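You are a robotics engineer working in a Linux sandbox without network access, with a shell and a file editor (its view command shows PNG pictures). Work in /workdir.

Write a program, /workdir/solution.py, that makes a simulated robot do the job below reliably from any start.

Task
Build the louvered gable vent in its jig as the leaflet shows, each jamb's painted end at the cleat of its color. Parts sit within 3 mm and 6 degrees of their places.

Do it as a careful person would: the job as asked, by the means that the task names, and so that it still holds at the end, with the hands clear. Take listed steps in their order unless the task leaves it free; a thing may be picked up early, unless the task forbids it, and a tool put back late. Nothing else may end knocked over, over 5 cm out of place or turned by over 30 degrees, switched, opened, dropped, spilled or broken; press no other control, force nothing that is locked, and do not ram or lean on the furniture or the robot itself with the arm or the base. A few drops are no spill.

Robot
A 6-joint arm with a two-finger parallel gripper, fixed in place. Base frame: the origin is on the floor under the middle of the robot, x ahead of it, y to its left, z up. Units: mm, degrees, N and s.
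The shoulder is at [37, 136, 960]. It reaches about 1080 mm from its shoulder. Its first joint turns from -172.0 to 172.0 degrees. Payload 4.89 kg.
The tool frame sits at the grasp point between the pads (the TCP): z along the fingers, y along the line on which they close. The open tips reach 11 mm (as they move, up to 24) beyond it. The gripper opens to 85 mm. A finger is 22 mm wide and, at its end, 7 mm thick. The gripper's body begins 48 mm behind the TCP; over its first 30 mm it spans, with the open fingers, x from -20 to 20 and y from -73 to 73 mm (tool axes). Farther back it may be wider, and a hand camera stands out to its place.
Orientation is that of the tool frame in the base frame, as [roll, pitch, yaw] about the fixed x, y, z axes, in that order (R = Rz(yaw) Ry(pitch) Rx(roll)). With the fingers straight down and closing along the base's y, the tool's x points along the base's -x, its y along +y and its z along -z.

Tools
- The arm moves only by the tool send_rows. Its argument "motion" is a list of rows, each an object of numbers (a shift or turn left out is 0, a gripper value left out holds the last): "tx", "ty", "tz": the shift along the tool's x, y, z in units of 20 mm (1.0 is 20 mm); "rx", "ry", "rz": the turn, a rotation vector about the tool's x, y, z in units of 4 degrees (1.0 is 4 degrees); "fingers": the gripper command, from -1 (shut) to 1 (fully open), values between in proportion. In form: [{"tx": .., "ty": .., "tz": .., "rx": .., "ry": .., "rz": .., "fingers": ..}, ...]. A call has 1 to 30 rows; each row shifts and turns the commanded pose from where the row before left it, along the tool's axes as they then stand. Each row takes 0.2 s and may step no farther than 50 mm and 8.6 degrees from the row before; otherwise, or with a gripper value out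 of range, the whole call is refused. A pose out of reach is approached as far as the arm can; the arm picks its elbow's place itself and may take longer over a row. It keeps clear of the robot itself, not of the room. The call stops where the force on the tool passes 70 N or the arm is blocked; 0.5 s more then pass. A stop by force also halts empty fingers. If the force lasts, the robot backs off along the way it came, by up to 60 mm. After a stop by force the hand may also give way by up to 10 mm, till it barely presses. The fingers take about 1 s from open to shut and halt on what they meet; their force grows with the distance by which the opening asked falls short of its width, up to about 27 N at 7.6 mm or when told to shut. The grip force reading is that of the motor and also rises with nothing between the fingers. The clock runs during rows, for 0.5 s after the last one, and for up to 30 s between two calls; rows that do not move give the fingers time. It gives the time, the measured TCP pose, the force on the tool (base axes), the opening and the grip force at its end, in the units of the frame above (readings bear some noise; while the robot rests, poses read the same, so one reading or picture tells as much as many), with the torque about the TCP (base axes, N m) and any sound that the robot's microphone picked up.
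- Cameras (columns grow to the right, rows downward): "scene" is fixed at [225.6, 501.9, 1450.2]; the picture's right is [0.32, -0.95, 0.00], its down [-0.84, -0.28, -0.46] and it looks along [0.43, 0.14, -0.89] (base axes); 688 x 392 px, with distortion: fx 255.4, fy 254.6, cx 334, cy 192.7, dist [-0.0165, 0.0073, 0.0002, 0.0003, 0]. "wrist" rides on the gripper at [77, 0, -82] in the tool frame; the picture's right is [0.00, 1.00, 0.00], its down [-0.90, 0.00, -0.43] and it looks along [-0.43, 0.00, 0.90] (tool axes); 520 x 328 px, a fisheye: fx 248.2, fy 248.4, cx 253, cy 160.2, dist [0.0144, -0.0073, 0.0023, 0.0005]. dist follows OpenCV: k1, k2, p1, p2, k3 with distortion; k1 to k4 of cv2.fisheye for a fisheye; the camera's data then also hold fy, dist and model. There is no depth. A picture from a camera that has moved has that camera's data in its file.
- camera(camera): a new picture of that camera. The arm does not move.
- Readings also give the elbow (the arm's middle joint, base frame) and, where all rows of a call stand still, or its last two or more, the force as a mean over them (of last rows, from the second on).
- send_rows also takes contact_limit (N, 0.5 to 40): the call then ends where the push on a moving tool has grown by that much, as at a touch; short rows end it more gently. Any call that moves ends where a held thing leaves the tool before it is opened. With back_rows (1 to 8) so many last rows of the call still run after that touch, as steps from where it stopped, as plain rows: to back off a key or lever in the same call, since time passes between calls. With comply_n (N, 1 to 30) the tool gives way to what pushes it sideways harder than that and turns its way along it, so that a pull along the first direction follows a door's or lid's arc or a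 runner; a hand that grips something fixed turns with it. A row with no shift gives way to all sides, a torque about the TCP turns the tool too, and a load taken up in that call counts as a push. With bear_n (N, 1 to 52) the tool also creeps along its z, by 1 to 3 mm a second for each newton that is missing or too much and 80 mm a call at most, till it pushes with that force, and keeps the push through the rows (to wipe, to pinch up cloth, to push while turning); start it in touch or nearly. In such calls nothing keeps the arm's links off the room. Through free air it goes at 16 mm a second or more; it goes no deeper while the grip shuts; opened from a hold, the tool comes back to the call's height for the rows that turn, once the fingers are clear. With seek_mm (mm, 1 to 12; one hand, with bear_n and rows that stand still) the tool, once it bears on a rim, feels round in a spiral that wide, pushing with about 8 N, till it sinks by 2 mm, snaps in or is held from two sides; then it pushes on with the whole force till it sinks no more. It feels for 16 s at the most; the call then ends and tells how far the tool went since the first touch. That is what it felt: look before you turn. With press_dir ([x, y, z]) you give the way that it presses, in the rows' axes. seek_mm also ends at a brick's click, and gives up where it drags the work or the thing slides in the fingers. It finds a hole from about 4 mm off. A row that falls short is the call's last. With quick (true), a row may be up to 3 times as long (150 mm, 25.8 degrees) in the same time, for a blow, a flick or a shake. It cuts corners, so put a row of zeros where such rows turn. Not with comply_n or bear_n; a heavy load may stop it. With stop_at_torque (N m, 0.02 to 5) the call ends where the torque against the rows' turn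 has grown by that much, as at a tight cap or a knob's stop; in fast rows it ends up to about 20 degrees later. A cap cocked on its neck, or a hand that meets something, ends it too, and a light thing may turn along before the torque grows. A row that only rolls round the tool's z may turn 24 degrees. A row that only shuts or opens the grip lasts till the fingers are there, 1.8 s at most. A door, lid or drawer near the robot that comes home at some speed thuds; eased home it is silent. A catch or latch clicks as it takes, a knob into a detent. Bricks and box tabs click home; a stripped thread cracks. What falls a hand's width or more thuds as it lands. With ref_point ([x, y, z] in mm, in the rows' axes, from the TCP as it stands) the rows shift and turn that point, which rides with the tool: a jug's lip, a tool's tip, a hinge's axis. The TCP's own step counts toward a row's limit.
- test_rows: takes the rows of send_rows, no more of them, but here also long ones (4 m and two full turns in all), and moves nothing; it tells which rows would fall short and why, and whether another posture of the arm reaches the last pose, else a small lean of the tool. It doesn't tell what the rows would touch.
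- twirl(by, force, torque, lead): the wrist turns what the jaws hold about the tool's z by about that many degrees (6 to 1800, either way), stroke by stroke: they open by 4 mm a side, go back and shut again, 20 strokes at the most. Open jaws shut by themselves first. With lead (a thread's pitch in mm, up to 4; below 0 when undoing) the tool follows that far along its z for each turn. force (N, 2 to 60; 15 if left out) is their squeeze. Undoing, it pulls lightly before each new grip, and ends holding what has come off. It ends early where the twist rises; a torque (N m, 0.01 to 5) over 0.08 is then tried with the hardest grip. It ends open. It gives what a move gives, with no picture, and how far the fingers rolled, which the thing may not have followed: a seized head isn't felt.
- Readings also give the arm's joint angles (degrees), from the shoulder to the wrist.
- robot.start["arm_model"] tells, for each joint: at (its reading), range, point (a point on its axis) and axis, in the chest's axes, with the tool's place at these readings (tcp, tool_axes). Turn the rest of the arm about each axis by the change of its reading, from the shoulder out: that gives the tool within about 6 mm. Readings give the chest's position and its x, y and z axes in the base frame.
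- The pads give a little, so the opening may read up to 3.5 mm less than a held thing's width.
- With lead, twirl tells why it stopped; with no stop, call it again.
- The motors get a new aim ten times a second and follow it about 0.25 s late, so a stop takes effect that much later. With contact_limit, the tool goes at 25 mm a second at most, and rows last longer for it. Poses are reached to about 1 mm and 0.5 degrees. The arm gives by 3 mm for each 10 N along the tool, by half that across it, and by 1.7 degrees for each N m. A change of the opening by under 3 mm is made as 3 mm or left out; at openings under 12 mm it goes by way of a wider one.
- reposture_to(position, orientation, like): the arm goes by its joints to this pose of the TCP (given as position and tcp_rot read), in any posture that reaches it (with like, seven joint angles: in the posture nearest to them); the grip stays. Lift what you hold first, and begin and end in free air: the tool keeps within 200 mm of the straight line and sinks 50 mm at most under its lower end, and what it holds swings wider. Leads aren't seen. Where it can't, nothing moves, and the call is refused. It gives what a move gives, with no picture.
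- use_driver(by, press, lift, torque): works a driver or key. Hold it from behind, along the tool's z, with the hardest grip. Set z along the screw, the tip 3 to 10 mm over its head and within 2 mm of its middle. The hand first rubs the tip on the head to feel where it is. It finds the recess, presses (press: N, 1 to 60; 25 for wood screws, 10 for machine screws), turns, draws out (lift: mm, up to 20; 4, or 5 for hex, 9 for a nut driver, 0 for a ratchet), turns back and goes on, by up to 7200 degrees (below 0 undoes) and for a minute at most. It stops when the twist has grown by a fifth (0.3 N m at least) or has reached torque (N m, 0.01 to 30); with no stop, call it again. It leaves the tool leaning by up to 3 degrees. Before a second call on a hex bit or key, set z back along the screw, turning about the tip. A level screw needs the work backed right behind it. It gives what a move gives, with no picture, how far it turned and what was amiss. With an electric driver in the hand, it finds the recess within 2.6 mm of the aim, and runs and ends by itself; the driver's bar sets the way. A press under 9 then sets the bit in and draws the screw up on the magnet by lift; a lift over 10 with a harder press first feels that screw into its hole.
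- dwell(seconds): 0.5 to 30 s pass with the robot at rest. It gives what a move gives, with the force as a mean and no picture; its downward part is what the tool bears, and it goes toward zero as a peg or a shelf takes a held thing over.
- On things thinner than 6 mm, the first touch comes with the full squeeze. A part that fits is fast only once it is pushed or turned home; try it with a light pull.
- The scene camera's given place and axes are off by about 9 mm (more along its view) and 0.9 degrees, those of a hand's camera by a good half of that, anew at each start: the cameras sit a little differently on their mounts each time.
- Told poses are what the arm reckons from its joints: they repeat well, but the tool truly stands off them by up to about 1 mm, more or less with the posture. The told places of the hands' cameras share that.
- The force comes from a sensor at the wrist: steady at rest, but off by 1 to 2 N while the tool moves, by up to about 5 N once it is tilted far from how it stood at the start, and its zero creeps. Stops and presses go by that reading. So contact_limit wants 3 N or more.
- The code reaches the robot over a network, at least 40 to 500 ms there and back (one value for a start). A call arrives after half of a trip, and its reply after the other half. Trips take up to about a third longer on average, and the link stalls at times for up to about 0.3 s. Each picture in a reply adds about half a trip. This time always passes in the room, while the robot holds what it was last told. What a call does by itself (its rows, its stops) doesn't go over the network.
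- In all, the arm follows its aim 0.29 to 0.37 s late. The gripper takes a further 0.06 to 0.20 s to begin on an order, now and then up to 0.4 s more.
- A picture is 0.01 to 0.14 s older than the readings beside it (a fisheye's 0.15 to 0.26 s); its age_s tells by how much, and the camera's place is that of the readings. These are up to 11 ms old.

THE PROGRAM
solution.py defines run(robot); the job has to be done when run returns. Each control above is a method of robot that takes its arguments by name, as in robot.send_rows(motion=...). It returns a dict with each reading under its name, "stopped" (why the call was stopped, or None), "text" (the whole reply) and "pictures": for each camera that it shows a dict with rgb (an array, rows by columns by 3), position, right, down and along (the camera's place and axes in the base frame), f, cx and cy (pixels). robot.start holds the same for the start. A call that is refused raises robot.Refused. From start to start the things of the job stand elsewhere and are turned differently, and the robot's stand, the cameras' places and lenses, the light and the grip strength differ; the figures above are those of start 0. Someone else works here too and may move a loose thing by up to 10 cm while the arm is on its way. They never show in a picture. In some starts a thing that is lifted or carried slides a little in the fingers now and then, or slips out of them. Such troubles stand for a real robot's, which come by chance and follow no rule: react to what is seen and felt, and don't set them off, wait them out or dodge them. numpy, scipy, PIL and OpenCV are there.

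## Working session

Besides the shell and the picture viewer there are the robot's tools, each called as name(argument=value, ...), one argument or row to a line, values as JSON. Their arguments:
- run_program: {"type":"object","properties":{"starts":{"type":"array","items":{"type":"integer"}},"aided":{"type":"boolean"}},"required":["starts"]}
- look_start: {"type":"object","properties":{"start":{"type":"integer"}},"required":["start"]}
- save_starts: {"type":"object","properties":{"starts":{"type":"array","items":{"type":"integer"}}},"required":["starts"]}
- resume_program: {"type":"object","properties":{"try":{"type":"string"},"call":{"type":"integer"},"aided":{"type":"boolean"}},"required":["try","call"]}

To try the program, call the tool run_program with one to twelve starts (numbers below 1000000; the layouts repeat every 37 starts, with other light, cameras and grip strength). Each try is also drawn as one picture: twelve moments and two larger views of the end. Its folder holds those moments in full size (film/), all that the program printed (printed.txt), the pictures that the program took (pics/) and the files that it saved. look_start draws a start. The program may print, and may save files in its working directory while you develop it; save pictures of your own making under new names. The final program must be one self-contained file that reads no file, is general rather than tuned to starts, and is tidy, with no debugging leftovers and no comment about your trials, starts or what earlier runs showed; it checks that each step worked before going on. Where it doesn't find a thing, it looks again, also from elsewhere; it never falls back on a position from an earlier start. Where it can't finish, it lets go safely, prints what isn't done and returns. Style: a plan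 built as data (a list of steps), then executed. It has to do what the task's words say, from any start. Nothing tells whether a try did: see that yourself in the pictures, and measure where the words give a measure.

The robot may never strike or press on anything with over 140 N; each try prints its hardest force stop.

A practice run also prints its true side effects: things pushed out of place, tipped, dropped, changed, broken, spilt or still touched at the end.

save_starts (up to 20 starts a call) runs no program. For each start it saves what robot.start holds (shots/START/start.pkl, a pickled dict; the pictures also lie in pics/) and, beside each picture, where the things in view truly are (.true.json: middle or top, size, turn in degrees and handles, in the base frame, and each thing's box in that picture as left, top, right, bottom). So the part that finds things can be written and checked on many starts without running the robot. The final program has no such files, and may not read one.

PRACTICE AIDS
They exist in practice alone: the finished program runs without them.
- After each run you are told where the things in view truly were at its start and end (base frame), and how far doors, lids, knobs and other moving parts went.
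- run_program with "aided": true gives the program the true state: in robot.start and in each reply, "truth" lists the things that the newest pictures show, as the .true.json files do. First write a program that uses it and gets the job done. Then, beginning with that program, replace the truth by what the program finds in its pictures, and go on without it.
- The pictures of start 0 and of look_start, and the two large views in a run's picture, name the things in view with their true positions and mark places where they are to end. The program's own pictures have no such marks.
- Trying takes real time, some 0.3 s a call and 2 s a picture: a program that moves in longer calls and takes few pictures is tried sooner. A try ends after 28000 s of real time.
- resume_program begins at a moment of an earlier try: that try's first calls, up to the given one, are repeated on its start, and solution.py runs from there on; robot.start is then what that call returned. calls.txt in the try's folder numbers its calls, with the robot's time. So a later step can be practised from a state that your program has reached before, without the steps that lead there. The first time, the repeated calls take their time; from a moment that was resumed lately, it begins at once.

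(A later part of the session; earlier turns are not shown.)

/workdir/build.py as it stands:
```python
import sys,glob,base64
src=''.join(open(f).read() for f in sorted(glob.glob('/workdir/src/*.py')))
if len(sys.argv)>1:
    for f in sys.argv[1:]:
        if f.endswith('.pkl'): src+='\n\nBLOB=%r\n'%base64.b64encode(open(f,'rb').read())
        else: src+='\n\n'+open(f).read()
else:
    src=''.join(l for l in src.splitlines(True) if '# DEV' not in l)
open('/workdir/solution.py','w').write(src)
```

```bash
cd /workdir && cat src/d_find.py src/d_find2.py
```

```text
# ---------------------------------------------------------------- finding things

def colours(picture, points):
    """Logarithms of the colours that show at these points."""
    return np.log(picture.sample(picture.pixels(points)) + 8)


def changes(picture, earlier, level, known):
    """An image of ones where a picture differs from the most alike earlier one, but for the edges of known things."""
    before = min(earlier, key=lambda p: norm(carry(p.camera, Z * 300) - carry(picture.camera, Z * 300))
                 + norm(p.eye - picture.eye))
    pixels = np.dstack(np.meshgrid(*map(np.arange, picture.rgb.shape[1::-1])))
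    old, new = colours(before, np.nan_to_num(picture.on_level(pixels, level))), np.log(picture.rgb + 8)
    new -= np.median(new - old, (0, 1))
    beyond = np.maximum(new - cv2.dilate(old, None), cv2.erode(old, None) - new).max(2)
    mask = cv2.dilate(np.float32(cv2.GaussianBlur(beyond, (0, 0), 1) > 0.05), None, iterations=3)
    for thing in known:
        pieces = carry(thing.at, thing.shape.pieces)
        lines = picture.pixels(pieces[picture.visible(pieces.mean(1), known)])
        cv2.polylines(mask, list(np.round(lines).astype(np.int32)), False, 0, 3)
    return mask


class Chart:
    """A level area, seen from above: the edges and the redness on which the pictures agree at a height."""

    CELL = 2.0

    def __init__(self, pictures, centre, half_size, masks=None):
        self.pictures, self.centre, self.masks, self.layers = pictures, centre, masks, {}
        xs, ys = (np.arange(-h, h + 1, self.CELL) for h in half_size)
        self.cells = np.stack([*np.meshgrid(xs, ys), np.zeros((len(ys), len(xs)))], -1)

    def layer(self, height):
        """Per cell: edge strength times the cosine and sine of twice its direction, and redness."""
        height = round(height)
        if height not in self.layers:
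            points = carry(self.centre, self.cells)
            points[..., 2] = height
            total, weights = 0.0, 0.25
            for picture in self.pictures:
                sparse = points[::4, ::4]
                seen = picture.visible(sparse.reshape(-1, 3), []).reshape(sparse.shape[:2])
                if seen.sum() < 20:
                    continue
                steep = unit(picture.eye - sparse)[..., 2]
                weight = cv2.erode((seen * steep ** 4).astype(np.float32), np.ones((3, 3)))
                weight = cv2.resize(weight, points.shape[1::-1])[..., None]
                colour = colours(picture, points)
                gx, gy = (cv2.Sobel(colour, -1, *order, scale=0.125) for order in ((1, 0), (0, 1)))
                edge = np.stack([(gx * gx - gy * gy).sum(2), (2 * gx * gy).sum(2)], -1)
                edge /= 0.5 * (norm(edge) + cv2.GaussianBlur(norm(edge), (0, 0), 1.5))[..., None] + 0.07 ** 2
                edge -= 0.7 * cv2.GaussianBlur(edge, (0, 0), 3)
                if self.masks:
                    edge *= picture.sample(picture.pixels(points), self.masks[picture])[..., None]
                red = colour[..., 0] - colour[..., 1]
                red = np.clip((red - np.median(red[::4, ::4][seen])) / 0.15, -1, 1)
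                total, weights = total + weight * np.dstack([edge, red]), weights + weight
            self.layers[height] = (total / weights + np.zeros(points.shape)).astype(np.float32)
        return self.layers[height]

    def stencil(self, shape, lie, outline, redness):
        """Weights that pick out of a layer these level pieces of line and the face between them."""
        reach = int(norm(outline[..., :2]).max() / self.CELL) + 3
        span = np.arange(-reach, reach + 1) * self.CELL
        cells = block(span, span, [outline[0, 0, 2] - 0.5])[:, [1, 0, 2]]
        stencil = np.zeros((len(cells), 3))
        for a, b in outline[..., :2]:
            along = unit(b - a)
            normal, apart = along[::-1] * (-1, 1), cells[:, :2] - (a + b) / 2
            line = np.maximum(1 - np.abs(apart @ normal) / self.CELL, 0) * (np.abs(apart @ along) <= norm(b - a) / 2)
            stencil[:, :2] += np.outer(line, (normal[0] ** 2 - normal[1] ** 2, 2 * normal[0] * normal[1]))
        stencil /= norm(stencil).sum()
        face = shape.holds(carry(inverse(lie), cells))
        stencil[:, 2] = redness * face / max(face.sum(), 1)
        return stencil.reshape(len(span), len(span), 3).astype(np.float32)

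    def search(self, shape, lie, headings, redness=0.0, count=6, levels=1):
        """The likeliest poses of a shape that lies so (a pose above the origin), best first."""
        pieces = carry(lie, shape.pieces)
        pieces = pieces[np.abs(pieces[:, 0, 2] - pieces[:, 1, 2]) < 0.1]
        heights = pieces[:, 0, 2].round(1)
        stencils = {h: self.stencil(shape, lie, pieces[heights == h], redness) for h in np.unique(heights)[-levels:]}
        best, best_heading = np.full(self.cells.shape[:2], -9.0), np.zeros(self.cells.shape[:2])
        for angle in headings:
            score = 0
            for height, stencil in stencils.items():
                swing = cv2.getRotationMatrix2D((len(stencil) // 2,) * 2, -float(angle), 1)
                swung = cv2.warpAffine(stencil, swing, stencil.shape[:2]) @ turned(Z, 2 * angle)[:3, :3].T
                score += sum(cv2.filter2D(self.layer(height)[..., k], -1, swung[..., k], borderType=cv2.BORDER_CONSTANT)
                             for k in range(3))
            best_heading[score > best] = angle
            best = np.maximum(best, score)
        peaks = np.argwhere(best == cv2.dilate(best, np.ones((7, 7))))
        found = []
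        for cell in sorted(map(tuple, peaks), key=lambda c: -best[c])[:20 * count]:
            at = self.centre @ pose(self.cells[cell], Z * best_heading[cell])
            at[2, 3] = 0
            if all(norm(gap_between(other, at)[0] * (1 / 12, 1, 1)) > 6 for _, other in found):
                found.append((best[cell], at))
        return [(score, at @ lie) for score, at in found[:count]]

    def search_tumbled(self, size, floor, count):
        """The poses, in any attitude above the floor, at which the four long edges of a bar show best."""
        rise, stretch, pad = 5.0, 10, 16           # mm between layers; cells to a tenth of the bar; cells of padding
        stack = np.stack([self.layer(floor + rise * k)[..., :2] for k in range(26)], 2)
        side = len(stack)
        corners = block([0], (-size[1] / 2, size[1] / 2), (-size[2] / 2, size[2] / 2))
        rolls = {roll: np.round(carry(turned(X, roll), corners)[:, 1:] / (self.CELL, rise)).astype(int)
                 for roll in range(0, 180, 10)}
        found = []
        for angle in range(0, 180, 2):
            lines = cv2.warpAffine(stack @ -np.float32([cos(2 * angle), sin(2 * angle)]),
                                   cv2.getRotationMatrix2D((side // 2,) * 2, angle, 1), (side, side))
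            lines = lines[:, :side // stretch * stretch].reshape(side, -1, stretch, lines.shape[2]).mean(2)
            lines = np.pad(lines, ((0, 0), (0, 0), (pad, pad)))
            for pitch in range(-21, 22, 3):
                climb = np.round((np.arange(10) - 4.5) * stretch * self.CELL * tan(pitch) / rise).astype(int)
                whole = sum(np.roll(lines[:, k:lines.shape[1] - 9 + k], -up, 2) for k, up in enumerate(climb))
                for roll, offsets in rolls.items():
                    lowest = max(0, climb.max() + offsets[:, 1].max() - 1)
                    score = sum((0.6 if up < 0 else 1.0) * whole[pad + across:across - pad, :, pad + up + lowest:up - pad]
                                for across, up in offsets)
                    row, first, level = np.unravel_index(score.argmax(), score.shape)
                    middle = np.multiply(((first + 5) * stretch - side // 2, pad + row - side // 2, 0), self.CELL)
                    found.append((score.max() * (1.15 if roll % 90 == 0 else 1), angle, pitch, roll,
                                  middle + Z * (floor + rise * (level + lowest))))
        poses = []
        for _, angle, pitch, roll, middle in sorted(found, key=lambda f: -f[0])[:100 * count]:
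            at = self.centre @ turned(Z, angle) @ pose(middle, -Y * pitch) @ turned(X, roll)
            outline = carry(at, block((-size[0] / 2, size[0] / 2), [0], (-size[2] / 2, size[2] / 2)))
            if all(norm((outline - other) * (1, 1, 0.6)).max() > 9 for _, other in poses):
                poses.append((at, outline))
        return [at for at, _ in poses[:count]]


BENCH = 740.0
CLEATS_APART, CLEATS_Y = 181.0, -120.0
STAND_PITCH = 45.7
FEET = {'red jamb': [0], 'blue jamb': [0], 'rail': [0, STAND_BOARD], 'slat': [STAND_BOARD]}
SEEN, SURE, FRAME_SEEN = 0.55, 0.72, 0.75      # the share of a part's edges that has to show
ON_BENCH, TUMBLED = [5, 5, 0.6, 0.5, 0.15, 3], [8, 4, 4, 8, 2, 2]
MOUNT_SLACK, JITTER = [6, 6, 8, 0.8, 0.8, 0.8], [0.4, 0.4, 0.4, 0.07, 0.07, 0.07]


def find_jig(picture):
    """The jig's rough pose, from its red and its blue cleat and the white lettering between them, or None."""
    red, green, blue = np.moveaxis(picture.data['rgb'] + 6.0, -1, 0)

    def patches(mask):
        _, _, sizes, centres = cv2.connectedComponentsWithStats(mask.astype(np.uint8))
        return picture.on_level(centres[1:][sizes[1:, 4] > 8], BENCH + JIG_BOARD + 12)

    best, found = 1.15, None
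    for a, b in itertools.product(patches((red > 1.9 * green) & (green < 1.2 * blue) & (red > 50)),
                                  patches((blue > 1.35 * red) & (blue > 35))):
        if abs(norm(b - a) - CLEATS_APART) < 18:
            at = pose((a + b) / 2, Z * np.degrees(np.arctan2(*(b - a)[1::-1]))) @ pose((0, -CLEATS_Y, -12))
            lines = carry(at, block(CLEATS_Y + np.array([-3, 0, 3, -15, 15]), np.linspace(-35, 35, 30), [0])[:, [1, 0, 2]])
            white = picture.sample(picture.pixels(lines)).min(1).reshape(5, -1).mean(1) + 1
            if white[:3].max() / white[3:].max() > best:
                best, found = white[:3].max() / white[3:].max(), at
    return found


def find_leaflet(pictures, jig):
    """The pose behind the jig at which the leaflet's white rim shows best, and how well it does."""
    width, back, height = LEAFLET
    slope = np.array([0, back, height])
    shares = np.linspace(0, 1, 14)[1:-1, None]

    def rim(inset):
        foot, side = unit(slope) * inset, X * (width / 2 - inset)
        across = (shares - 0.5) * width * X
        return np.vstack([across + foot, across + slope - foot, shares * slope + side, shares * slope - side])

    feet = block(np.arange(-300, 301, 6), np.arange(120, 361, 6), [-JIG_BOARD])
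    whites = [np.log(p.rgb.min(2) + 15) for p in pictures]
    found = []
    for angle in range(-24, 25, 2):
        total, count = 0, 10
        for picture, white in zip(pictures, whites):
            inner, outer = (picture.pixels(carry(jig, feet[:, None] + carry(turned(Z, angle), rim(d)))) for d in (6, -6))
            step = picture.sample(inner, white) - picture.sample(outer, white)
            total, count = total + (np.clip(step, -0.6, 0.6) * picture.shows(outer)).sum(1), count + picture.shows(outer).sum(1)
        score = total / count
        found.append((score.max(), jig @ pose(feet[score.argmax()], Z * angle)))
    return max(found, key=lambda f: f[0])


def paint_of(jamb, pictures, others):
    """'red' or 'blue' if the jamb's painted end differs so from its bare one, else None."""
    end, half, top = JAMB_SIZE / 2
    spots = np.vstack([block((2.5 - end, 6 - end), (-5, 0, 5), [top]), block([-end], (-5, 0, 5), (0, 10, 20)),
                       block((2.5 - end, 6 - end), (-half, half), (0, 10, 20))])
    tints = []
    for points in (carry(jamb.at, spots), carry(jamb.at, spots * (-0.85, 1, 1))):
        seen = np.vstack([colours(p, points)[p.visible(points, [jamb, *others])] for p in pictures])
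        if len(seen) < 4:
            return None
        tints.append(np.median(seen - seen.mean(1, keepdims=True), 0))
    red, green, blue = tints[0] - tints[1]
    return 'blue' if blue - red > 0.6 else 'red' if red + blue - 2 * green > 0.3 else None


def end_shows(picture, bar):
    """Whether the end of a gripped bar lies where it should, as far as the picture tells."""
    length, width, height = SIZES[bar.kind]
    along = np.sign(picture.tool[:3, 0] @ bar.at[:3, 0]) * (length / 2 + np.arange(-4, 4.1, 0.5))
    across = {'red jamb': 4.7, 'blue jamb': -4.7}.get(bar.kind, 0) + np.linspace(-2.3, 2.3, 5)
    strip = carry(bar.at, block(along, across, [height / 2])).reshape(len(along), -1, 3)
    colour = colours(picture, strip).mean(1)
    note('   end', norm(colour[6:] - colour[:-6]).max(), picture.shows(picture.pixels(strip), 1).all())  # DEV
    return norm(colour[6:] - colour[:-6]).max() > 0.2 or not picture.shows(picture.pixels(strip), 1).all()


def cross_bars_show(picture, frame):
    """Whether those edges of a gripped frame that run across the gripped bar lie where they should."""
    edges = Edges(picture, frame, [], 4)
    pieces = carry(inverse(picture.tool) @ frame.at, frame.shape.pieces[edges.index])
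    across = np.abs(unit(pieces[:, 1] - pieces[:, 0])[:, 1]) > 0.95
    off, strength = edges.match(2.0)
    return ((np.abs(off) < 3) * np.minimum(strength / 0.08, 1))[across].sum() >= 0.68 * across.sum()


def nearest(pictures, thing, count=5):
    """The pictures that show the most of a thing."""
    points = carry(thing.at, thing.shape.pieces[::3, 0])
    worth = [p.visible(points, []).mean() / norm(p.eye - thing.at[:3, 3]) ** 2 for p in pictures]
    return [pictures[i] for i in np.argsort(worth)[::-1][:count]]


def overlap(a, b, core=0.9):
    return not is_clear(carry(a.at, a.shape.pieces.mean(1) * (0.9, core, 0.9)), [b], 0.5)


def lies_at(part, place):
    """Whether a part is at this place, whichever way round (a jamb: the right way round)."""
    flips = [0 * X] if 'jamb' in part.kind else [0 * X, X, Y, Z]
    corners = block(*np.outer(SIZES[part.kind], (-0.5, 0.5)))
    return any(norm(carry(part.at @ turned(axis, 180), corners) - carry(place, corners)).max() < 5 for axis in flips)


def find_frame(pictures, level, slack=(8, 8, 0.3, 0.05, 0.05, 3), mount_slack=None):
    """The face frame, lying at about this level, or None. The camera's mount may be fitted along with it."""
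    lie = pose(Z * (level + FRAME_SIZE[2] / 2))
    was = pictures[0].mount.copy()
    for picture in pictures:
        centre = pose(picture.on_level((picture.data['cx'], picture.data['cy']), level))
        score, at = Chart([picture], centre, (300, 300)).search(SHAPES['frame'], lie, range(0, 180, 2), -0.3, count=1)[0]
        for quarter in (0, 90) if score > 0.25 else ():
            frame = Thing('frame', at @ turned(Z, quarter))
            near = nearest(pictures, frame)
            for reach in (16, 10, 6, 4):
                share, count = fit(near, [([frame], slack)], (), reach, mount_slack, JITTER)[frame]
            if share > FRAME_SEEN and count > 100:
                return frame
            pictures[0].mount[:] = was
    return None


def standing(bar, bench):
    """The bar's pose, set upright on the bench or in the stand, whichever is nearer."""
    half = SIZES[bar.kind][2] / 2
    foot = min(FEET[bar.kind], key=lambda f: abs(bench + f + half - bar.at[2, 3]))
    return pose((*bar.at[:2, 3], bench + foot + half), Z * heading(bar.at))


def stands(bar, bench):
    shift, turn = gap_between(bar.at, standing(bar, bench))
    return norm(shift) < 4 and abs(turn[0]) < 5 and abs(turn[1]) < 2


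def is_likely(bar, pictures, bench, known):
    """Whether a bar is clear of what is known to be there and, if it is a jamb, shows its paint."""
    core = 0.9 if stands(bar, bench) else 0.1
    return (carry(bar.at, bar.shape.corners)[:, 2].min() > bench - 5 and not any(overlap(bar, t, core) for t in known)
            and ('jamb' not in bar.kind or paint_of(bar, pictures, known) == bar.kind.split()[0]))


def find_bars(pictures, jig, kinds, known, hints=(), least=SEEN):
    """As many of these bars as can be seen standing on the bench or in the stand. Hints are tried too."""
    chart = Chart(pictures, jig @ pose((70, 50, 0)), (590, 420))
    bench, wanted, found = jig[2, 3] - JIG_BOARD, list(kinds), []
    shares = dict.fromkeys(Thing(t.kind, t.at) for t in hints)
    for kind in dict.fromkeys(kinds):
        for foot in FEET[kind]:
            lie = pose(Z * (bench + foot + SIZES[kind][2] / 2))
            headings = range(0, 360 if 'jamb' in kind else 180, 2)
            for _, at in chart.search(SHAPES[kind], lie, headings, 0.12, count=5 + 2 * kinds.count(kind)):
                shares[Thing(kind, at)] = None

    def rate(bar):
        near = nearest(pictures, bar)
        for reach in (6, 3):
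            share, count = fit(near, [([bar], ON_BENCH)], known + found, reach)[bar]
        return share * (count > 40 and is_likely(bar, near, bench, known + found))

    while wanted:
        shares = {bar: rate(bar) if share is None else share for bar, share in shares.items() if bar.kind in wanted}
        best = max(shares, key=shares.get, default=None)
        if best is None or shares[best] < least:
            break
        note('   found', best.kind, shares[best], stands(best, bench)) if shares[best] < 0.72 or not stands(best, bench) else 0  # DEV
        found.append(best)
        wanted.remove(best.kind)
        shares = {bar: None if norm(bar.at[:3, 3] - best.at[:3, 3]) < 110 else share
                  for bar, share in shares.items() if share > 0.45 and bar is not best}
        if stands(best, bench):
            best.at = standing(best, bench)
            if best.at[2, 3] - SIZES[best.kind][2] / 2 > bench + 1:
                for kind, side in itertools.product(('slat', 'rail'), (-1, 1)):
                    shares[Thing(kind, best.at @ pose(Y * side * STAND_PITCH))] = None
    return found


def find_fallen(pictures, earlier, bench, last, known):
    """The bar that fits best near where one was last seen, however it lies, or None. The jig is the first known."""
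    near, rated = nearest(pictures, last, 7), {}
    chart = Chart(near, pose((*last.at[:2, 3], 0)), (230, 230), {p: changes(p, earlier, bench, known[1:]) for p in near})
    starts = chart.search_tumbled(SIZES[last.kind], bench, 12)
    flips = [turned(axis, 180) for axis in ((0 * X, X, Y, Z) if 'jamb' in last.kind else (0 * X, X))]
    for _ in range(2):
        for at, flip in itertools.product(starts, flips):
            bar = Thing(last.kind, at @ flip)
            if bar.at[2, 2] > (-0.6 if 'jamb' in bar.kind else 0):
                for reach, slack in ((10, [15, 1, 1, 1, 0.5, 0.5]), (5, TUMBLED), (3, TUMBLED)):
                    share, count = fit(near, [([bar], slack)], known, reach)[bar]
                if is_likely(bar, near, bench, known):
                    rated[bar] = count * (share - 0.5)
                    find_fallen.log.append((rated[bar], share, count, bar))  # DEV
        if not rated:
            return None
        best = max(rated, key=rated.get)
        starts = [best.at @ pose(X * shift, X * roll) for shift in (-14, 0, 14) for roll in (-14, 0, 14)]
    return best
find_fallen.log = []  # DEV
```

```bash
cd /workdir && cat src/b_vision.py; cat x_dev.py x_t.py x_drop.py ed.py
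```

```text
# ---------------------------------------------------------------- pictures

class Picture:
    """One picture. `mount` is the camera's true pose in its told one."""

    def __init__(self, data, mount, tool=None, opening=None):
        self.data, self.mount, self.tool = data, mount, tool
        self.rgb = cv2.GaussianBlur(data['rgb'].astype(np.float32), (0, 0), 0.6)
        self.fisheye = data.get('model') == 'fisheye'
        self.told = pose(data['position'])
        self.told[:3, :3] = Rotation.from_matrix(np.stack([data[k] for k in ('right', 'down', 'along')], 1)).as_matrix()
        self.hand = None if tool is None else hand_shape(opening)

    @property
    def camera(self):
        return self.told @ self.mount

    @property
    def eye(self):
        return self.camera[:3, 3]

    def lens(self, points):
        """Pixels of points given in the camera's axes."""
        x, y, z = np.moveaxis(points, -1, 0)
        k = self.data['dist']
        if self.fisheye:
            r = np.hypot(x, y) + 1e-9
            t = np.arctan2(r, z)
            scale = t * (1 + t * t * (k[0] + t * t * (k[1] + t * t * (k[2] + t * t * k[3])))) / r
            u, v = x * scale, y * scale
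        else:
            a, b = (np.clip(c / np.maximum(z, 1e-3), -3, 3) for c in (x, y))
            r2 = a * a + b * b
            scale = 1 + r2 * (k[0] + r2 * (k[1] + r2 * k[4]))
            u = a * scale + 2 * k[2] * a * b + k[3] * (r2 + 2 * a * a)
            v = b * scale + 2 * k[3] * a * b + k[2] * (r2 + 2 * b * b)
        return np.stack([self.data['cx'] + self.data['f'] * u, self.data['cy'] + self.data['fy'] * v], -1)

    def pixels(self, points):
        return self.lens(carry(inverse(self.camera), points))

    def on_level(self, pixels, height):
        """Where the rays through these pixels meet a level plane (NaN if they pass above it)."""
        flat = (np.asarray(pixels, float) - (self.data['cx'], self.data['cy'])) / (self.data['f'], self.data['fy'])
        wanted = flat.copy()
        for _ in range(5):
            radius = norm(flat)[..., None]
            rays = np.concatenate([unit(flat) * np.sin(radius), np.cos(radius)] if self.fisheye
                                  else [flat, np.ones_like(radius)], -1)
            flat += wanted - (self.lens(rays) - (self.data['cx'], self.data['cy'])) / (self.data['f'], self.data['fy'])
        rays = rays @ self.camera[:3, :3].T
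        return self.eye + rays * (height - self.eye[2]) / np.where(rays[..., 2:] < -0.1, rays[..., 2:], np.nan)

    def shows(self, pixels, border=4):
        rows, columns = self.rgb.shape[:2]
        u, v = np.moveaxis(pixels, -1, 0)
        inside = (u > border) & (u < columns - 1 - border) & (v > border) & (v < rows - 1 - border)
        if self.fisheye:
            inside &= np.hypot(u - self.data['cx'], v - self.data['cy']) < 1.04 * self.data['f'] - border
        return inside

    def sample(self, pixels, image=None):
        flat = pixels.reshape(-1, pixels.shape[-2], 2).astype(np.float32)
        out = cv2.remap(self.rgb if image is None else image, flat[..., 0], flat[..., 1], cv2.INTER_LINEAR,
                        borderMode=cv2.BORDER_REPLICATE)
        return out.reshape(pixels.shape[:-1] + out.shape[2:])

    def visible(self, points, things):
        """Which points lie in the picture and are hidden neither by the hand nor by the things."""
        seen = self.shows(self.pixels(points))
        screens = [(t.shape, t.at) for t in things] + ([(self.hand, self.tool)] if self.hand else [])
        for shape, at in screens:
            if seen.any():
                back = inverse(at)
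                seen[seen] = ~shape.hides(carry(back, self.eye), carry(back, points[seen]))
        return seen


class Edges:
    """The visible pieces of a thing in a picture, and the colour steps found across each of them."""

    STEP = 0.5

    def __init__(self, picture, thing, others, reach):
        self.picture, self.thing = picture, thing
        pieces = thing.shape.pieces
        along = np.linspace(0.12, 0.88, 8)[:, None]
        points = carry(thing.at, pieces[:, :1] + along * (pieces[:, 1:] - pieces[:, :1]))
        screens = [thing] + [t for t in others if t is not thing]
        seen = picture.visible(points[:, [0, -1]].reshape(-1, 3), screens).reshape(-1, 2).all(1)
        pixels = picture.pixels(points)
        seen &= norm(pixels[:, -1] - pixels[:, 0]) > 1.0
        pixels, self.index = pixels[seen], np.flatnonzero(seen)
        self.middle = pieces[seen].mean(1)
        self.count = len(pixels)
        if not self.count:
            return
        chord = pixels[:, -1] - pixels[:, 0]
        self.normal = unit(chord)[:, ::-1] * (1, -1)
        self.origin = picture.pixels(carry(thing.at, self.middle))
        across = np.arange(-reach - 1, reach + 1.01, self.STEP)
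        spots = pixels[:, :, None] + across[:, None] * self.normal[:, None, None]
        profile = picture.sample(spots).mean(1)
        slope = norm(profile[:, 2:] - profile[:, :-2])
        left, peak, right = slope[:, :-2], slope[:, 1:-1], slope[:, 2:]
        is_step = (peak > left) & (peak >= right) & picture.shows(spots[:, 4, 2:-2], 1)
        self.strength = is_step * peak / (norm(profile[:, 2:-2]) + 60)
        bend = np.minimum(left - 2 * peak + right, -1e-9)
        self.offset = across[2:-2] + self.STEP * np.clip((left - right) / (2 * bend), -0.5, 0.5)
        self.weight = np.minimum(norm(chord) / 8, 1) * np.where(self.crowded(chord), 0.15, 1)

    def crowded(self, chord):
        """Which pieces have a parallel neighbour too near to be told from it."""
        apart = self.origin[None] - self.origin[:, None]
        across = np.abs(np.einsum('ijk,ik->ij', apart, self.normal))
        along = np.abs(np.einsum('ijk,ik->ij', apart, unit(chord)))
        parallel = np.abs(self.normal @ self.normal.T) > 0.95
        return (parallel & (across > 0.2) & (across < 2.5) & (along < 0.6 * norm(chord)[:, None])).any(1)

    def match(self, spread):
        """For each piece: how far off the likeliest step lies (pixels), and its strength."""
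        now = ((self.picture.pixels(carry(self.thing.at, self.middle)) - self.origin) * self.normal).sum(1)
        off = self.offset - now[:, None]
        best = (self.strength * np.exp(-0.5 * (off / spread) ** 2)).argmax(1)
        rows = np.arange(self.count)
        return off[rows, best], self.strength[rows, best]

    def slopes(self):
        """How the pieces move across the picture with the thing's pose and with the camera's."""
        to_camera = inverse(self.picture.camera) @ self.thing.at
        points = carry(to_camera, self.middle)
        lens = self.picture.lens
        rate = np.stack([((lens(points + 0.05 * e) - lens(points - 0.05 * e)) * self.normal).sum(1) * 10
                         for e in np.eye(3)], 1)
        own = rate @ to_camera[:3, :3]
        return (np.hstack([own, np.radians(np.cross(self.middle, own))]),
                -np.hstack([rate, np.radians(np.cross(points, rate))]))


def fit(pictures, groups, others=(), reach=6.0, mount_slack=None, jitter=None):
    """Moves things till their edges lie on those of the pictures.

    A group is (things, slack): they move as one, and slack holds the likely error of the first
    one's pose along and about its own axes. A thing may be in several groups. With mount_slack the
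    camera's mount is fitted too, with jitter a small error of each picture's pose.
    Returns the share of each thing's visible edges that was found, and their number.
    """
    things = list(dict.fromkeys(t for members, _ in groups for t in members))
    slacks = [slack for _, slack in groups]
    slacks += [mount_slack] * (mount_slack is not None) + [jitter] * (len(pictures) if jitter is not None else 0)
    stiffness = 1 / np.maximum(np.concatenate(slacks), 1e-4) ** 2
    moved = np.zeros(len(stiffness))
    told = [p.told for p in pictures]
    screens = list(dict.fromkeys([*things, *others]))
    for window, spreads in ((reach, reach * np.array([0.7, 0.5, 0.35, 0.25])), (3.0, (1.2, 1.0, 0.8, 0.8))):
        edges = [e for e in (Edges(p, t, screens, window) for p in pictures for t in things) if e.count]
        for spread in spreads:
            normal, pull = np.diag(stiffness), -stiffness * moved
            for e in edges:
                off, strength = e.match(spread)
                weight = e.weight * strength ** 2 / (strength ** 2 + 0.04 ** 2) / (1 + (off / (0.5 * spread)) ** 2)
                of_thing, of_camera = e.slopes()
                rows = np.zeros((e.count, len(moved)))
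                for k, (members, _) in enumerate(groups):
                    if e.thing in members:
                        local = inverse(members[0].at) @ e.thing.at
                        push = of_thing[:, :3] @ local[:3, :3].T
                        twist = of_thing[:, 3:] @ local[:3, :3].T + np.radians(np.cross(local[:3, 3], push))
                        rows[:, 6 * k:6 * k + 6] = np.hstack([push, twist])
                k = 6 * len(groups)
                if mount_slack is not None:
                    rows[:, k:k + 6] = of_camera
                    k += 6
                if jitter is not None:
                    k += 6 * pictures.index(e.picture)
                    rows[:, k:k + 6] = of_camera
                weighted = rows.T * weight / (0.5 * spread) ** 2
                normal += weighted @ rows
                pull += weighted @ off
            step = np.linalg.solve(normal, pull)
            moved += step
            steps = iter(pose(s[:3], s[3:]) for s in step.reshape(-1, 6))
            for members, _ in groups:
                change = members[0].at @ next(steps) @ inverse(members[0].at)
                for thing in members:
                    thing.at = change @ thing.at
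            if mount_slack is not None:
                pictures[0].mount[:] = pictures[0].mount @ next(steps)
            for picture, change in zip(pictures, steps):
                picture.told = picture.told @ change
    found = {t: [0.0, 0.0] for t in things}
    for e in edges:
        off, strength = e.match(0.8)
        found[e.thing][0] += (e.weight * (np.abs(off) < 0.9) * np.minimum(strength / 0.04, 1)).sum()
        found[e.thing][1] += e.weight.sum()
    fit.edges = edges; fit.moved = moved; fit.cov = np.linalg.inv(normal); fit.told = [p.told for p in pictures]  # DEV
    for picture, was in zip(pictures, told):
        picture.told = was
    return {t: (hit / max(total, 1e-9), total) for t, (hit, total) in found.items()}
import pickle, time, base64, zlib
np.set_printoptions(precision=2,suppress=True,linewidth=200)
def _f(a):
    if isinstance(a,(tuple,list,np.ndarray)): return '('+' '.join(_f(b) for b in a)+')'
    if isinstance(a,(float,np.floating)): return '%.2f'%a if abs(a)<10 else '%.1f'%a
    return str(a)
NOTES=None
def note(*a): print(*[_f(b) for b in a],file=NOTES,flush=True)
class Rec:
    def __init__(s,r): s.r=r; s.start=r.start; s.Refused=r.Refused; s.log=[('start',{},r.start)]
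    def __getattr__(s,n):
        def f(**k):
            o=getattr(s.r,n)(**k); s.log.append((n,k,o)); return o
        return f
    def save(s): pickle.dump(s.log,open('log.pkl','wb'))
def from_truth(t):
    n=t['name']; c=np.array(t['centre'],float); z0=t['foot_top_z'][0]
    if 'jamb' in n: return Thing(n.split()[0]+' jamb',pose((*c[:2],z0+28),Z*(t['yaw']+90)))
    k={'louver slat':'slat','thick frame rail':'rail','face frame':'frame'}.get(n)
    if k: return Thing(k,pose((*c[:2],z0+{'slat':26,'rail':25,'frame':7.5}[k]),Z*t['yaw']))
REC=None
def call(): return '#%d'%(len(REC.log)-1) if REC else ''
def true_gap(thing):
    tr=[o['truth'] for _,_,o in REC.log if o.get('truth')] if REC else []
    if not tr: return ''
    tr=tr[-1]; tr=tr['things'] if isinstance(tr,dict) else tr
    t=min(tr,key=lambda t:norm(np.array(t['centre'])-thing.at[:3,3]))
    c=np.array(t['centre'])-thing.at[:3,3]-Z*5*('jamb' in t['name'])
    return 'TRUE '+_f(thing.at[:3,:3].T@c)+' tilt %s'%t.get('tilt')
def attitude(b): return 'at %s head %.0f pitch %.0f roll %.0f'%(_f(b.at[:3,3]),heading(b.at),np.degrees(np.arcsin(b.at[2,0])),np.degrees(np.arctan2(b.at[2,1],b.at[2,2])))
def _enc(v):
    if isinstance(v,Thing): return ('T',v.kind,v.at)
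    if isinstance(v,Grasp): return ('G',v.tool,v.width,v.askew,v.cost,v.opening-v.width-.5*norm(v.askew),v.up)
    if isinstance(v,(list,tuple)): return [_enc(x) for x in v]
    return v
def _dec(v):
    if isinstance(v,tuple): return Thing(*v[1:]) if v[0]=='T' else Grasp(*v[1:])
    return [_dec(x) for x in v] if isinstance(v,list) else v
def snap(job,name):
    d={k:_enc(v) for k,v in job.__dict__.items() if k not in('arm','first_pictures')}; d['arm']={k:v for k,v in job.arm.__dict__.items() if k not in('robot','reading')}
    pickle.dump(d,open('snap_%s.pkl'%name,'wb'))
def restore(robot,blob):
    d=pickle.loads(base64.b64decode(blob))
    job=Job.__new__(Job); arm=job.arm=Arm.__new__(Arm); arm.__dict__.update(d.pop('arm')); arm.robot=robot
    job.__dict__.update({k:_dec(v) for k,v in d.items()})
    arm.reading=robot.dwell(seconds=.5)
    return job
run_job=run
def run(robot):
    global REC,NOTES
    NOTES=open('notes.txt','w')
    robot=REC=Rec(robot)
    try: run_job(robot)
    finally: robot.save()
ATTEMPTS=3
CHANCE=0.7
class Dropper(Rec):
    def __init__(s,r):
        Rec.__init__(s,r); s.rng=np.random.default_rng(int(r.start['pictures']['scene']['rgb'].sum())); s.left=None; s.job=None; s.done=set()
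    def send_rows(s,motion,**k):
        job=s.job; n=len(job.placed)
        if job.held is not None and n not in s.done and s.log[-1][0] and s.left is None:
            s.done.add(n)
            if s.rng.random()<CHANCE: s.left=int(s.rng.integers(3,22) if s.rng.random()<.7 else s.rng.integers(22,95))
        if s.left is not None and job.held is not None and job.is_holding() and not k and 'fingers' not in motion[0]:
            if s.left<=len(motion):
                r=Rec.__getattr__(s,'send_rows'); o=r(motion=motion[:max(s.left,1)]); s.left=None
                if o['stopped']: return o
                roll=s.rng.choice([0,1,-1,1,-1])*s.rng.uniform(.6,1.6)*(o['position'][2]>850 and job.held.kind!='frame')
                note('DROP',job.held.kind,o['position'],roll*20)
                r(motion=[{'rx':roll}]*5+[{'fingers':2*(o['finger_gap']+14)/85-1},{},{}])
                o=dict(r(motion=[{'tz':-.7},{'tz':-.9}]+[{'rx':-roll,'fingers':-1}]*5))
                o['stopped']='stopped in row 1: the held thing left the tool; the commanded pose is now the measured one'
                return o
        if s.left is not None: s.left-=len(motion)
        if job.held is None: s.left=None
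        return Rec.__getattr__(s,'send_rows')(motion=motion,**k)
run_job=run; job_init=Job.__init__
def init(job,robot,kinds): robot.job=job; job_init(job,robot,kinds)
Job.__init__=init
def run(robot):
    global REC,NOTES
    NOTES=open('notes.txt','w')
    robot=REC=Dropper(robot)
    try: run_job(robot)
    finally: robot.save()
def edit(p,pairs):
    s=open('/workdir/src/'+p).read()
    for a,b in pairs:
        assert s.count(a)==1,(s.count(a),a); s=s.replace(a,b)
    open('/workdir/src/'+p,'w').write(s)
```

```bash
cd /workdir && python build.py && python -m py_compile solution.py && python -m pyflakes solution.py 2>&1 | head; grep -n "note(\|snap(\|DEV\|call()" solution.py | head; python build.py x_dev.py x_drop.py && echo built; df -h /workdir | tail -1
```

```text
python3.13: No module named pyflakes
built
/dev/vda        252G  3.1G   79G   4% /
```

run_program(
  starts=[1,2,3,4],
  aided=true,
)

```text
start 1: the program ran to its end; ended at 813 s after 286 calls; force stops 0; side effects: none; picture: runs/027_start1/film.png
truly, at the start (base frame, mm): red tipped jamb middle [294.0, 627.0, 773.0], turned -57.0 degrees; blue tipped jamb middle [591.0, 453.0, 773.0], turned -52.0 degrees; louver slat middle [606.0, 217.0, 772.0], turned -36.0 degrees; louver slat middle [633.0, 255.0, 772.0], turned -36.0 degrees; louver slat middle [660.0, 292.0, 772.0], turned -36.0 degrees; louver slat middle [687.0, 329.0, 772.0], turned -36.0 degrees; thick frame rail middle [714.0, 367.0, 771.0], turned -36.0 degrees; thick frame rail middle [840.0, 457.0, 765.0], turned 141.0 degrees; face frame middle [181.0, 768.0, 747.0], turned 53.0 degrees; slat stand middle [674.0, 311.0, 751.0], turned -36.0 degrees; red test cap middle [839.0, 7.0, 752.0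], turned -133.0 degrees
truly, at the end (base frame, mm): red tipped jamb middle [373.0, 614.0, 785.0], turned -43.0 degrees; blue tipped jamb middle [521.0, 477.0, 785.0], turned -43.0 degrees; louver slat middle [606.0, 217.0, 772.0], turned -36.0 degrees; louver slat middle [633.0, 255.0, 772.0], turned -36.0 degrees; louver slat middle [660.0, 292.0, 772.0], turned -36.0 degrees; louver slat middle [687.0, 329.0, 772.0], turned -36.0 degrees; thick frame rail middle [379.0, 469.0, 815.0], turned 137.0 degrees; thick frame rail middle [840.0, 457.0, 765.0], turned 141.0 degrees; face frame middle [181.0, 768.0, 747.0], turned 53.0 degrees; slat stand middle [674.0, 311.0, 751.0], turned -36.0 degrees
red tipped jamb: the arm stopped in row 1: the held thing left the tool; the commanded pose is now the measured one
red tipped jamb: the fingers did not close on the red jamb
blue tipped jamb: the arm stopped in row 1: the held thing left the tool; the commanded pose is now the measured one
rail at the painted ends: the arm stopped in row 1: the held thing left the tool; the commanded pose is now the measured one
rail at the painted ends: the arm fell short of its aim
Stopped: the arm fell short of its aim.
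The hand could not be taken clear: the arm fell short of its aim.
Not done: rail at the painted ends, rail at the bare ends, first slat, second slat, third slat, fourth slat, face frame.

start 2: the program ran to its end; ended at 543 s after 185 calls; force stops 0; side effects: none; picture: runs/027_start2/film.png
truly, at the start (base frame, mm): red tipped jamb middle [497.0, 627.0, 773.0], turned -47.0 degrees; blue tipped jamb middle [821.0, 522.0, 773.0], turned -146.0 degrees; louver slat middle [703.0, 207.0, 772.0], turned -42.0 degrees; louver slat middle [734.0, 241.0, 772.0], turned -42.0 degrees; louver slat middle [765.0, 275.0, 772.0], turned -42.0 degrees; louver slat middle [796.0, 309.0, 772.0], turned -42.0 degrees; thick frame rail middle [826.0, 343.0, 771.0], turned -42.0 degrees; thick frame rail middle [995.0, 375.0, 765.0], turned -44.0 degrees; face frame middle [405.0, 804.0, 747.0], turned -130.0 degrees
truly, at the end (base frame, mm): red tipped jamb middle [531.0, 590.0, 785.0], turned -46.0 degrees; blue tipped jamb middle [524.0, 416.0, 777.0], turned -45.0 degrees; louver slat middle [703.0, 207.0, 772.0], turned -42.0 degrees; louver slat middle [734.0, 241.0, 772.0], turned -42.0 degrees; louver slat middle [765.0, 275.0, 772.0], turned -42.0 degrees; louver slat middle [796.0, 309.0, 772.0], turned -42.0 degrees; thick frame rail middle [826.0, 343.0, 771.0], turned -42.0 degrees; thick frame rail middle [995.0, 375.0, 765.0], turned -44.0 degrees; face frame middle [405.0, 804.0, 747.0], turned -130.0 degrees; slat stand middle [780.0, 292.0, 751.0], turned -42.0 degrees
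blue tipped jamb: the arm stopped in row 1: the held thing left the tool; the commanded pose is now the measured one
blue tipped jamb: the blue jamb was not gripped at the right place
blue tipped jamb: the blue jamb was not gripped at the right place
Stopped: given up after 3 attempts.
Not done: blue tipped jamb, rail at the painted ends, rail at the bare ends, first slat, second slat, third slat, fourth slat, face frame.

start 3: the program ran to its end; ended at 583 s after 208 calls; force stops 0; side effects: none; picture: runs/027_start3/film.png
truly, at the start (base frame, mm): red tipped jamb middle [288.0, 619.0, 773.0], turned -47.0 degrees; blue tipped jamb middle [645.0, 480.0, 773.0], turned -44.0 degrees; louver slat middle [597.0, 209.0, 772.0], turned -50.0 degrees; louver slat middle [632.0, 239.0, 772.0], turned -50.0 degrees; louver slat middle [668.0, 268.0, 772.0], turned -50.0 degrees; louver slat middle [703.0, 298.0, 772.0], turned -50.0 degrees; thick frame rail middle [818.0, 431.0, 765.0], turned 137.0 degrees; thick frame rail middle [773.0, 357.0, 771.0], turned -50.0 degrees; face frame middle [219.0, 794.0, 747.0], turned -51.0 degrees; slat stand middle [685.0, 283.0, 751.0], turned -50.0 degrees; red test cap middle [822.0, -2.0, 752.0], turned -134.0 degrees
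truly, at the end (base frame, mm): red tipped jamb middle [368.0, 616.0, 785.0], turned -44.0 degrees; blue tipped jamb middle [513.0, 475.0, 785.0], turned -44.0 degrees; louver slat middle [597.0, 209.0, 772.0], turned -50.0 degrees; louver slat middle [632.0, 239.0, 772.0], turned -50.0 degrees; louver slat middle [668.0, 268.0, 772.0], turned -50.0 degrees; louver slat middle [703.0, 298.0, 772.0], turned -50.0 degrees; thick frame rail middle [818.0, 431.0, 765.0], turned 137.0 degrees; thick frame rail middle [773.0, 357.0, 771.0], turned -50.0 degrees; face frame middle [219.0, 794.0, 747.0], turned -51.0 degrees; slat stand middle [685.0, 283.0, 751.0], turned -50.0 degrees
red tipped jamb: the arm stopped in row 1: the held thing left the tool; the commanded pose is now the measured one
blue tipped jamb: the arm stopped in row 1: the held thing left the tool; the commanded pose is now the measured one
blue tipped jamb: no blue jamb was found
blue tipped jamb: no blue jamb was found
Stopped: given up after 3 attempts.
Not done: blue tipped jamb, rail at the painted ends, rail at the bare ends, first slat, second slat, third slat, fourth slat, face frame.

start 4: the program ran to its end; ended at 249 s after 86 calls; force stops 0; side effects: none; picture: runs/027_start4/film.png
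truly, at the start (base frame, mm): red tipped jamb middle [357.0, 672.0, 773.0], turned 148.0 degrees; blue tipped jamb middle [551.0, 413.0, 773.0], turned -40.0 degrees; louver slat middle [668.0, 224.0, 772.0], turned -27.0 degrees; louver slat middle [689.0, 265.0, 772.0], turned -27.0 degrees; louver slat middle [710.0, 306.0, 772.0], turned -27.0 degrees; louver slat middle [731.0, 347.0, 772.0], turned -27.0 degrees; thick frame rail middle [752.0, 388.0, 771.0], turned -27.0 degrees; thick frame rail middle [872.0, 516.0, 765.0], turned 160.0 degrees; face frame middle [215.0, 783.0, 747.0], turned -40.0 degrees; slat stand middle [721.0, 327.0, 751.0], turned -27.0 degrees
truly, at the end (base frame, mm): red tipped jamb middle [405.0, 438.0, 777.0], turned -26.0 degrees; blue tipped jamb middle [551.0, 413.0, 773.0], turned -40.0 degrees; louver slat middle [668.0, 224.0, 772.0], turned -27.0 degrees; louver slat middle [689.0, 265.0, 772.0], turned -27.0 degrees; louver slat middle [710.0, 306.0, 772.0], turned -27.0 degrees; louver slat middle [731.0, 347.0, 772.0], turned -27.0 degrees; thick frame rail middle [752.0, 388.0, 771.0], turned -27.0 degrees; thick frame rail middle [872.0, 516.0, 765.0], turned 160.0 degrees; face frame middle [215.0, 783.0, 747.0], turned -40.0 degrees; slat stand middle [721.0, 327.0, 751.0], turned -27.0 degrees
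red tipped jamb: the arm stopped in row 1: the held thing left the tool; the commanded pose is now the measured one
red tipped jamb: the arm fell short of its aim
Stopped: the arm fell short of its aim.
The hand could not be taken clear: the arm fell short of its aim.
Not done: red tipped jamb, blue tipped jamb, rail at the painted ends, rail at the bare ends, first slat, second slat, third slat, fourth slat, face frame.
```

```bash
cd /workdir && for s in 1 2 3 4; do echo "== $s"; grep -v "touch\|bring\|^ check\|   pat" runs/027_start$s/notes.txt | cut -c1-330; done
```

```text
== 1
bearings 1.58 9 ((-5.15 4.96 3.49) (-0.25 -0.22 0.41)) (447.1 546.4 751.8)
pick red jamb 13.2 (0.00 0.00 0.00) 0.89 #27
   end 0.98 True
   lifted 0.77 -0.06 17.9
DROP red jamb (387.0 555.2 888.6) 27.5
TROUBLE the arm stopped in row 1: the held thing left the tool; the commanded pose is now the measured one #36 0.00
   found red jamb 0.94 False
survey () ((red jamb at (439.1 537.0 767.4) head 47 pitch 0 roll 90 TRUE (0.45 -5.41 4.84) tilt 90)) #64
pick red jamb 14.4 (0.00 0.00 0.00) 0.99 #66
   laid 0.87 (0.99 39.9) (1.51 -0.24 -0.53) TRUE (-1.54 -4.40 4.88) tilt 90 #75
pick red jamb 95.5 (-20.0 0.00 0.00) 0.99 #77
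TROUBLE the fingers did not close on the red jamb #80 22.0
   found red jamb 0.95 False
survey () ((red jamb at (378.0 442.6 777.0) head -42 pitch -0 roll 90 TRUE (0.20 -4.99 4.75) tilt 90)) #109
pick red jamb 14.4 (0.00 0.00 0.00) 0.99 #111
   laid 1.21 (0.99 45.0) (0.32 -0.35 -0.35) TRUE (1.11 -4.28 4.76) tilt 90 #121
pick red jamb 95.5 (-20.0 0.00 0.00) 0.94 #124
   end 2.22 True
   lifted 0.59 -1.76 18.2
 settle 3.68 (0.80 -0.90 -0.40)
   lower -0.65 (1.90 1.80 3.20)
 placed (0.85 60.5) (-100.9 -0.45 28.0) TRUE (0.25 -0.94 -0.19) tilt 0 #153
pick blue jamb 13.2 (0.00 0.00 0.00) 0.91 #156
   end 0.55 True
DROP blue jamb (616.6 474.0 820.2) 0.00
TROUBLE the arm stopped in row 1: the held thing left the tool; the commanded pose is now the measured one #163 0.00
survey () () #192
pick blue jamb 13.2 (0.00 0.00 0.00) 0.91 #194
   end 1.01 True
   lifted 0.86 0.40 17.9
 settle 0.09 (-0.10 0.90 -0.50)
   lower -0.50 (-1.30 0.20 4.30)
 placed (0.95 55.7) (100.6 -0.31 28.0) TRUE (0.33 -0.09 -0.08) tilt 0 #216
pick rail 9.40 (0.00 0.00 0.00) 0.95 #218
   end 0.49 True
   lifted 0.88 0.80 14.8
 settle 0.07 (0.10 0.40 -0.60)
DROP rail (405.5 459.7 857.5) -22.7
TROUBLE the arm stopped in row 1: the held thing left the tool; the commanded pose is now the measured one #239 0.00
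   found rail 0.82 False
survey () ((rail at (393.7 484.6 814.7) head 140 pitch 0 roll -92 TRUE (-0.03 -0.29 -0.51) tilt 90)) #267
pick rail 15.9 (0.00 0.00 0.00) 0.81 #269
   laid 0.13 (0.70 36.6) (2.23 0.25 0.12) TRUE (0.26 -0.21 -0.01) tilt 90 #279
: [160.2, 307.9, 1235.9]
out of reach, approached as far as the arm can: row 16 (row 16: the arm would meet the robot's body; short by 13.0 mm and 0.0 degrees)
joints allow a turn about the tool's z o
TROUBLE the arm fell short of its aim #280 30.8
: [150.1, 310.1, 1237.0]
out of reach, approached as far as the arm can: row 2 (row 2: the arm would meet the robot's body; short by 6.0 mm and 0.0 degrees)
joints allow a turn about the tool's z of: 
: [150.1, 310.1, 1237.0]
out of reach, approached as far as the arm can: row 1 (row 1: the arm would meet the robot's body; short by 9.0 mm and 0.0 degrees)
joints allow a turn about the tool's z of: 
== 2
bearings 1.44 9 ((3.27 2.61 -3.56) (-0.16 0.46 -0.30)) (602.1 518.0 752.0)
pick red jamb 13.2 (0.00 0.00 0.00) 0.73 #27
   end 0.78 True
   lifted 0.79 0.05 18.1
 settle 0.08 (0.10 0.10 0.40)
   lower -0.42 (-0.40 -0.40 2.10)
 placed (0.77 57.1) (-101.4 -0.51 28.0) TRUE (-0.14 0.17 -0.32) tilt 0 #49
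pick blue jamb 25.2 (4.00 0.00 0.00) 0.85 #51
   end 0.71 True
   lifted 0.80 0.20 18.1
DROP blue jamb (660.9 504.1 871.2) -16.5
TROUBLE the arm stopped in row 1: the held thing left the tool; the commanded pose is now the measured one #61 0.00
   found blue jamb 0.80 False
survey () ((blue jamb at (669.9 465.9 775.6) head 49 pitch 1 roll 76 TRUE (-1.00 -5.57 3.68) tilt 77)) #90
pick blue jamb 14.4 (0.00 0.00 0.00) 0.82 #93
   laid 1.09 (0.83 127.6) (-0.83 -0.22 0.66) TRUE (-0.77 -4.99 4.24) tilt 90 #103
pick blue jamb 73.2 (-20.0 0.00 0.00) 0.82 #105
TROUBLE the blue jamb was not gripped at the right place #109 21.7
   found blue jamb 0.83 False
survey () ((blue jamb at (527.8 419.0 777.0) head -46 pitch -0 roll 90 TRUE (-0.51 -5.00 4.79) tilt 90)) #137
pick blue jamb 14.4 (0.00 0.00 0.00) 0.82 #139
   laid 0.92 (0.82 127.7) (-0.19 -0.06 0.07) TRUE (-1.41 -5.16 4.83) tilt 90 #148
pick blue jamb 73.2 (-20.0 0.00 0.00) 0.80 #150
TROUBLE the blue jamb was not gripped at the right place #154 21.7
   found blue jamb 0.81 False
survey () ((blue jamb at (528.5 418.9 777.3) head -46 pitch -0 roll 90 TRUE (-1.04 -5.35 5.28) tilt 90)) #182
== 3
   found rail 0.71 True
bearings 1.57 9 ((0.65 0.56 -8.92) (0.39 0.29 0.11)) (440.0 545.3 752.4)
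pick red jamb 13.2 (0.00 0.00 0.00) 0.80 #27
   end 0.96 True
DROP red jamb (263.5 597.2 826.5) 0.00
TROUBLE the arm stopped in row 1: the held thing left the tool; the commanded pose is now the measured one #34 0.00
   found rail 0.71 True
survey () () #62
pick red jamb 13.2 (0.00 0.00 0.00) 0.76 #64
   end 0.86 True
   lifted 0.82 -0.09 18.0
 settle 0.07 (-0.60 -0.40 0.70)
   lower -0.52 (0.00 -0.50 2.80)
 placed (0.84 60.7) (-101.5 0.03 28.0) TRUE (0.90 -0.06 -0.45) tilt 0 #96
pick blue jamb 13.2 (0.00 0.00 0.00) 0.91 #99
   end 1.16 True
   lifted 0.81 0.13 18.0
 settle -0.39 (-0.50 -0.50 0.40)
DROP blue jamb (535.0 498.8 827.6) 0.00
TROUBLE the arm stopped in row 1: the held thing left the tool; the commanded pose is now the measured one #120 0.00
   found rail 0.71 True
survey (blue jamb) () #149
TROUBLE no blue jamb was found #149 84.9
survey (blue jamb) () #177
TROUBLE no blue jamb was found #177 84.9
survey (blue jamb) () #205
== 4
bearings 1.81 9 ((3.81 0.79 2.56) (0.07 -0.33 0.19)) (469.8 548.7 752.1)
pick red jamb 40.2 (-4.00 0.00 5.00) 0.90 #28
   end 0.82 True
   lifted 0.83 0.16 18.0
DROP red jamb (380.6 685.6 924.3) -14.7
TROUBLE the arm stopped in row 1: the held thing left the tool; the commanded pose is now the measured one #37 0.00
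   found red jamb 0.86 False
   found slat 0.70 True
survey () ((red jamb at (355.5 683.8 763.1) head -107 pitch -1 roll 89 TRUE (-0.43 -5.13 5.78) tilt 89)) #66
pick red jamb 14.4 (0.00 0.00 0.00) 0.96 #68
   laid 1.82 (0.97 44.7) (-1.81 -0.26 -0.36) TRUE (1.09 -4.78 5.15) tilt 90 #78
: [422.0, 67.0, 1173.1]
out of reach, approached as far as the arm can: row 3 (row 3: the arm would meet the robot's body; short by 17.0 mm and 0.0 degrees)
joints allow a turn about the tool's z of: 
TROUBLE the arm fell short of its aim #80 42.4
: [423.1, 61.8, 1172.0]
out of reach, approached as far as the arm can: row 1 (row 1: the arm would meet the robot's body; short by 5.0 mm and 0.0 degrees)
joints allow a turn about the tool's z of: [
: [423.1, 61.8, 1172.0]
out of reach, approached as far as the arm can: row 1 (row 1: the arm would meet the robot's body; short by 9.0 mm and 0.0 degrees)
joints allow a turn about the tool's z of: [
```

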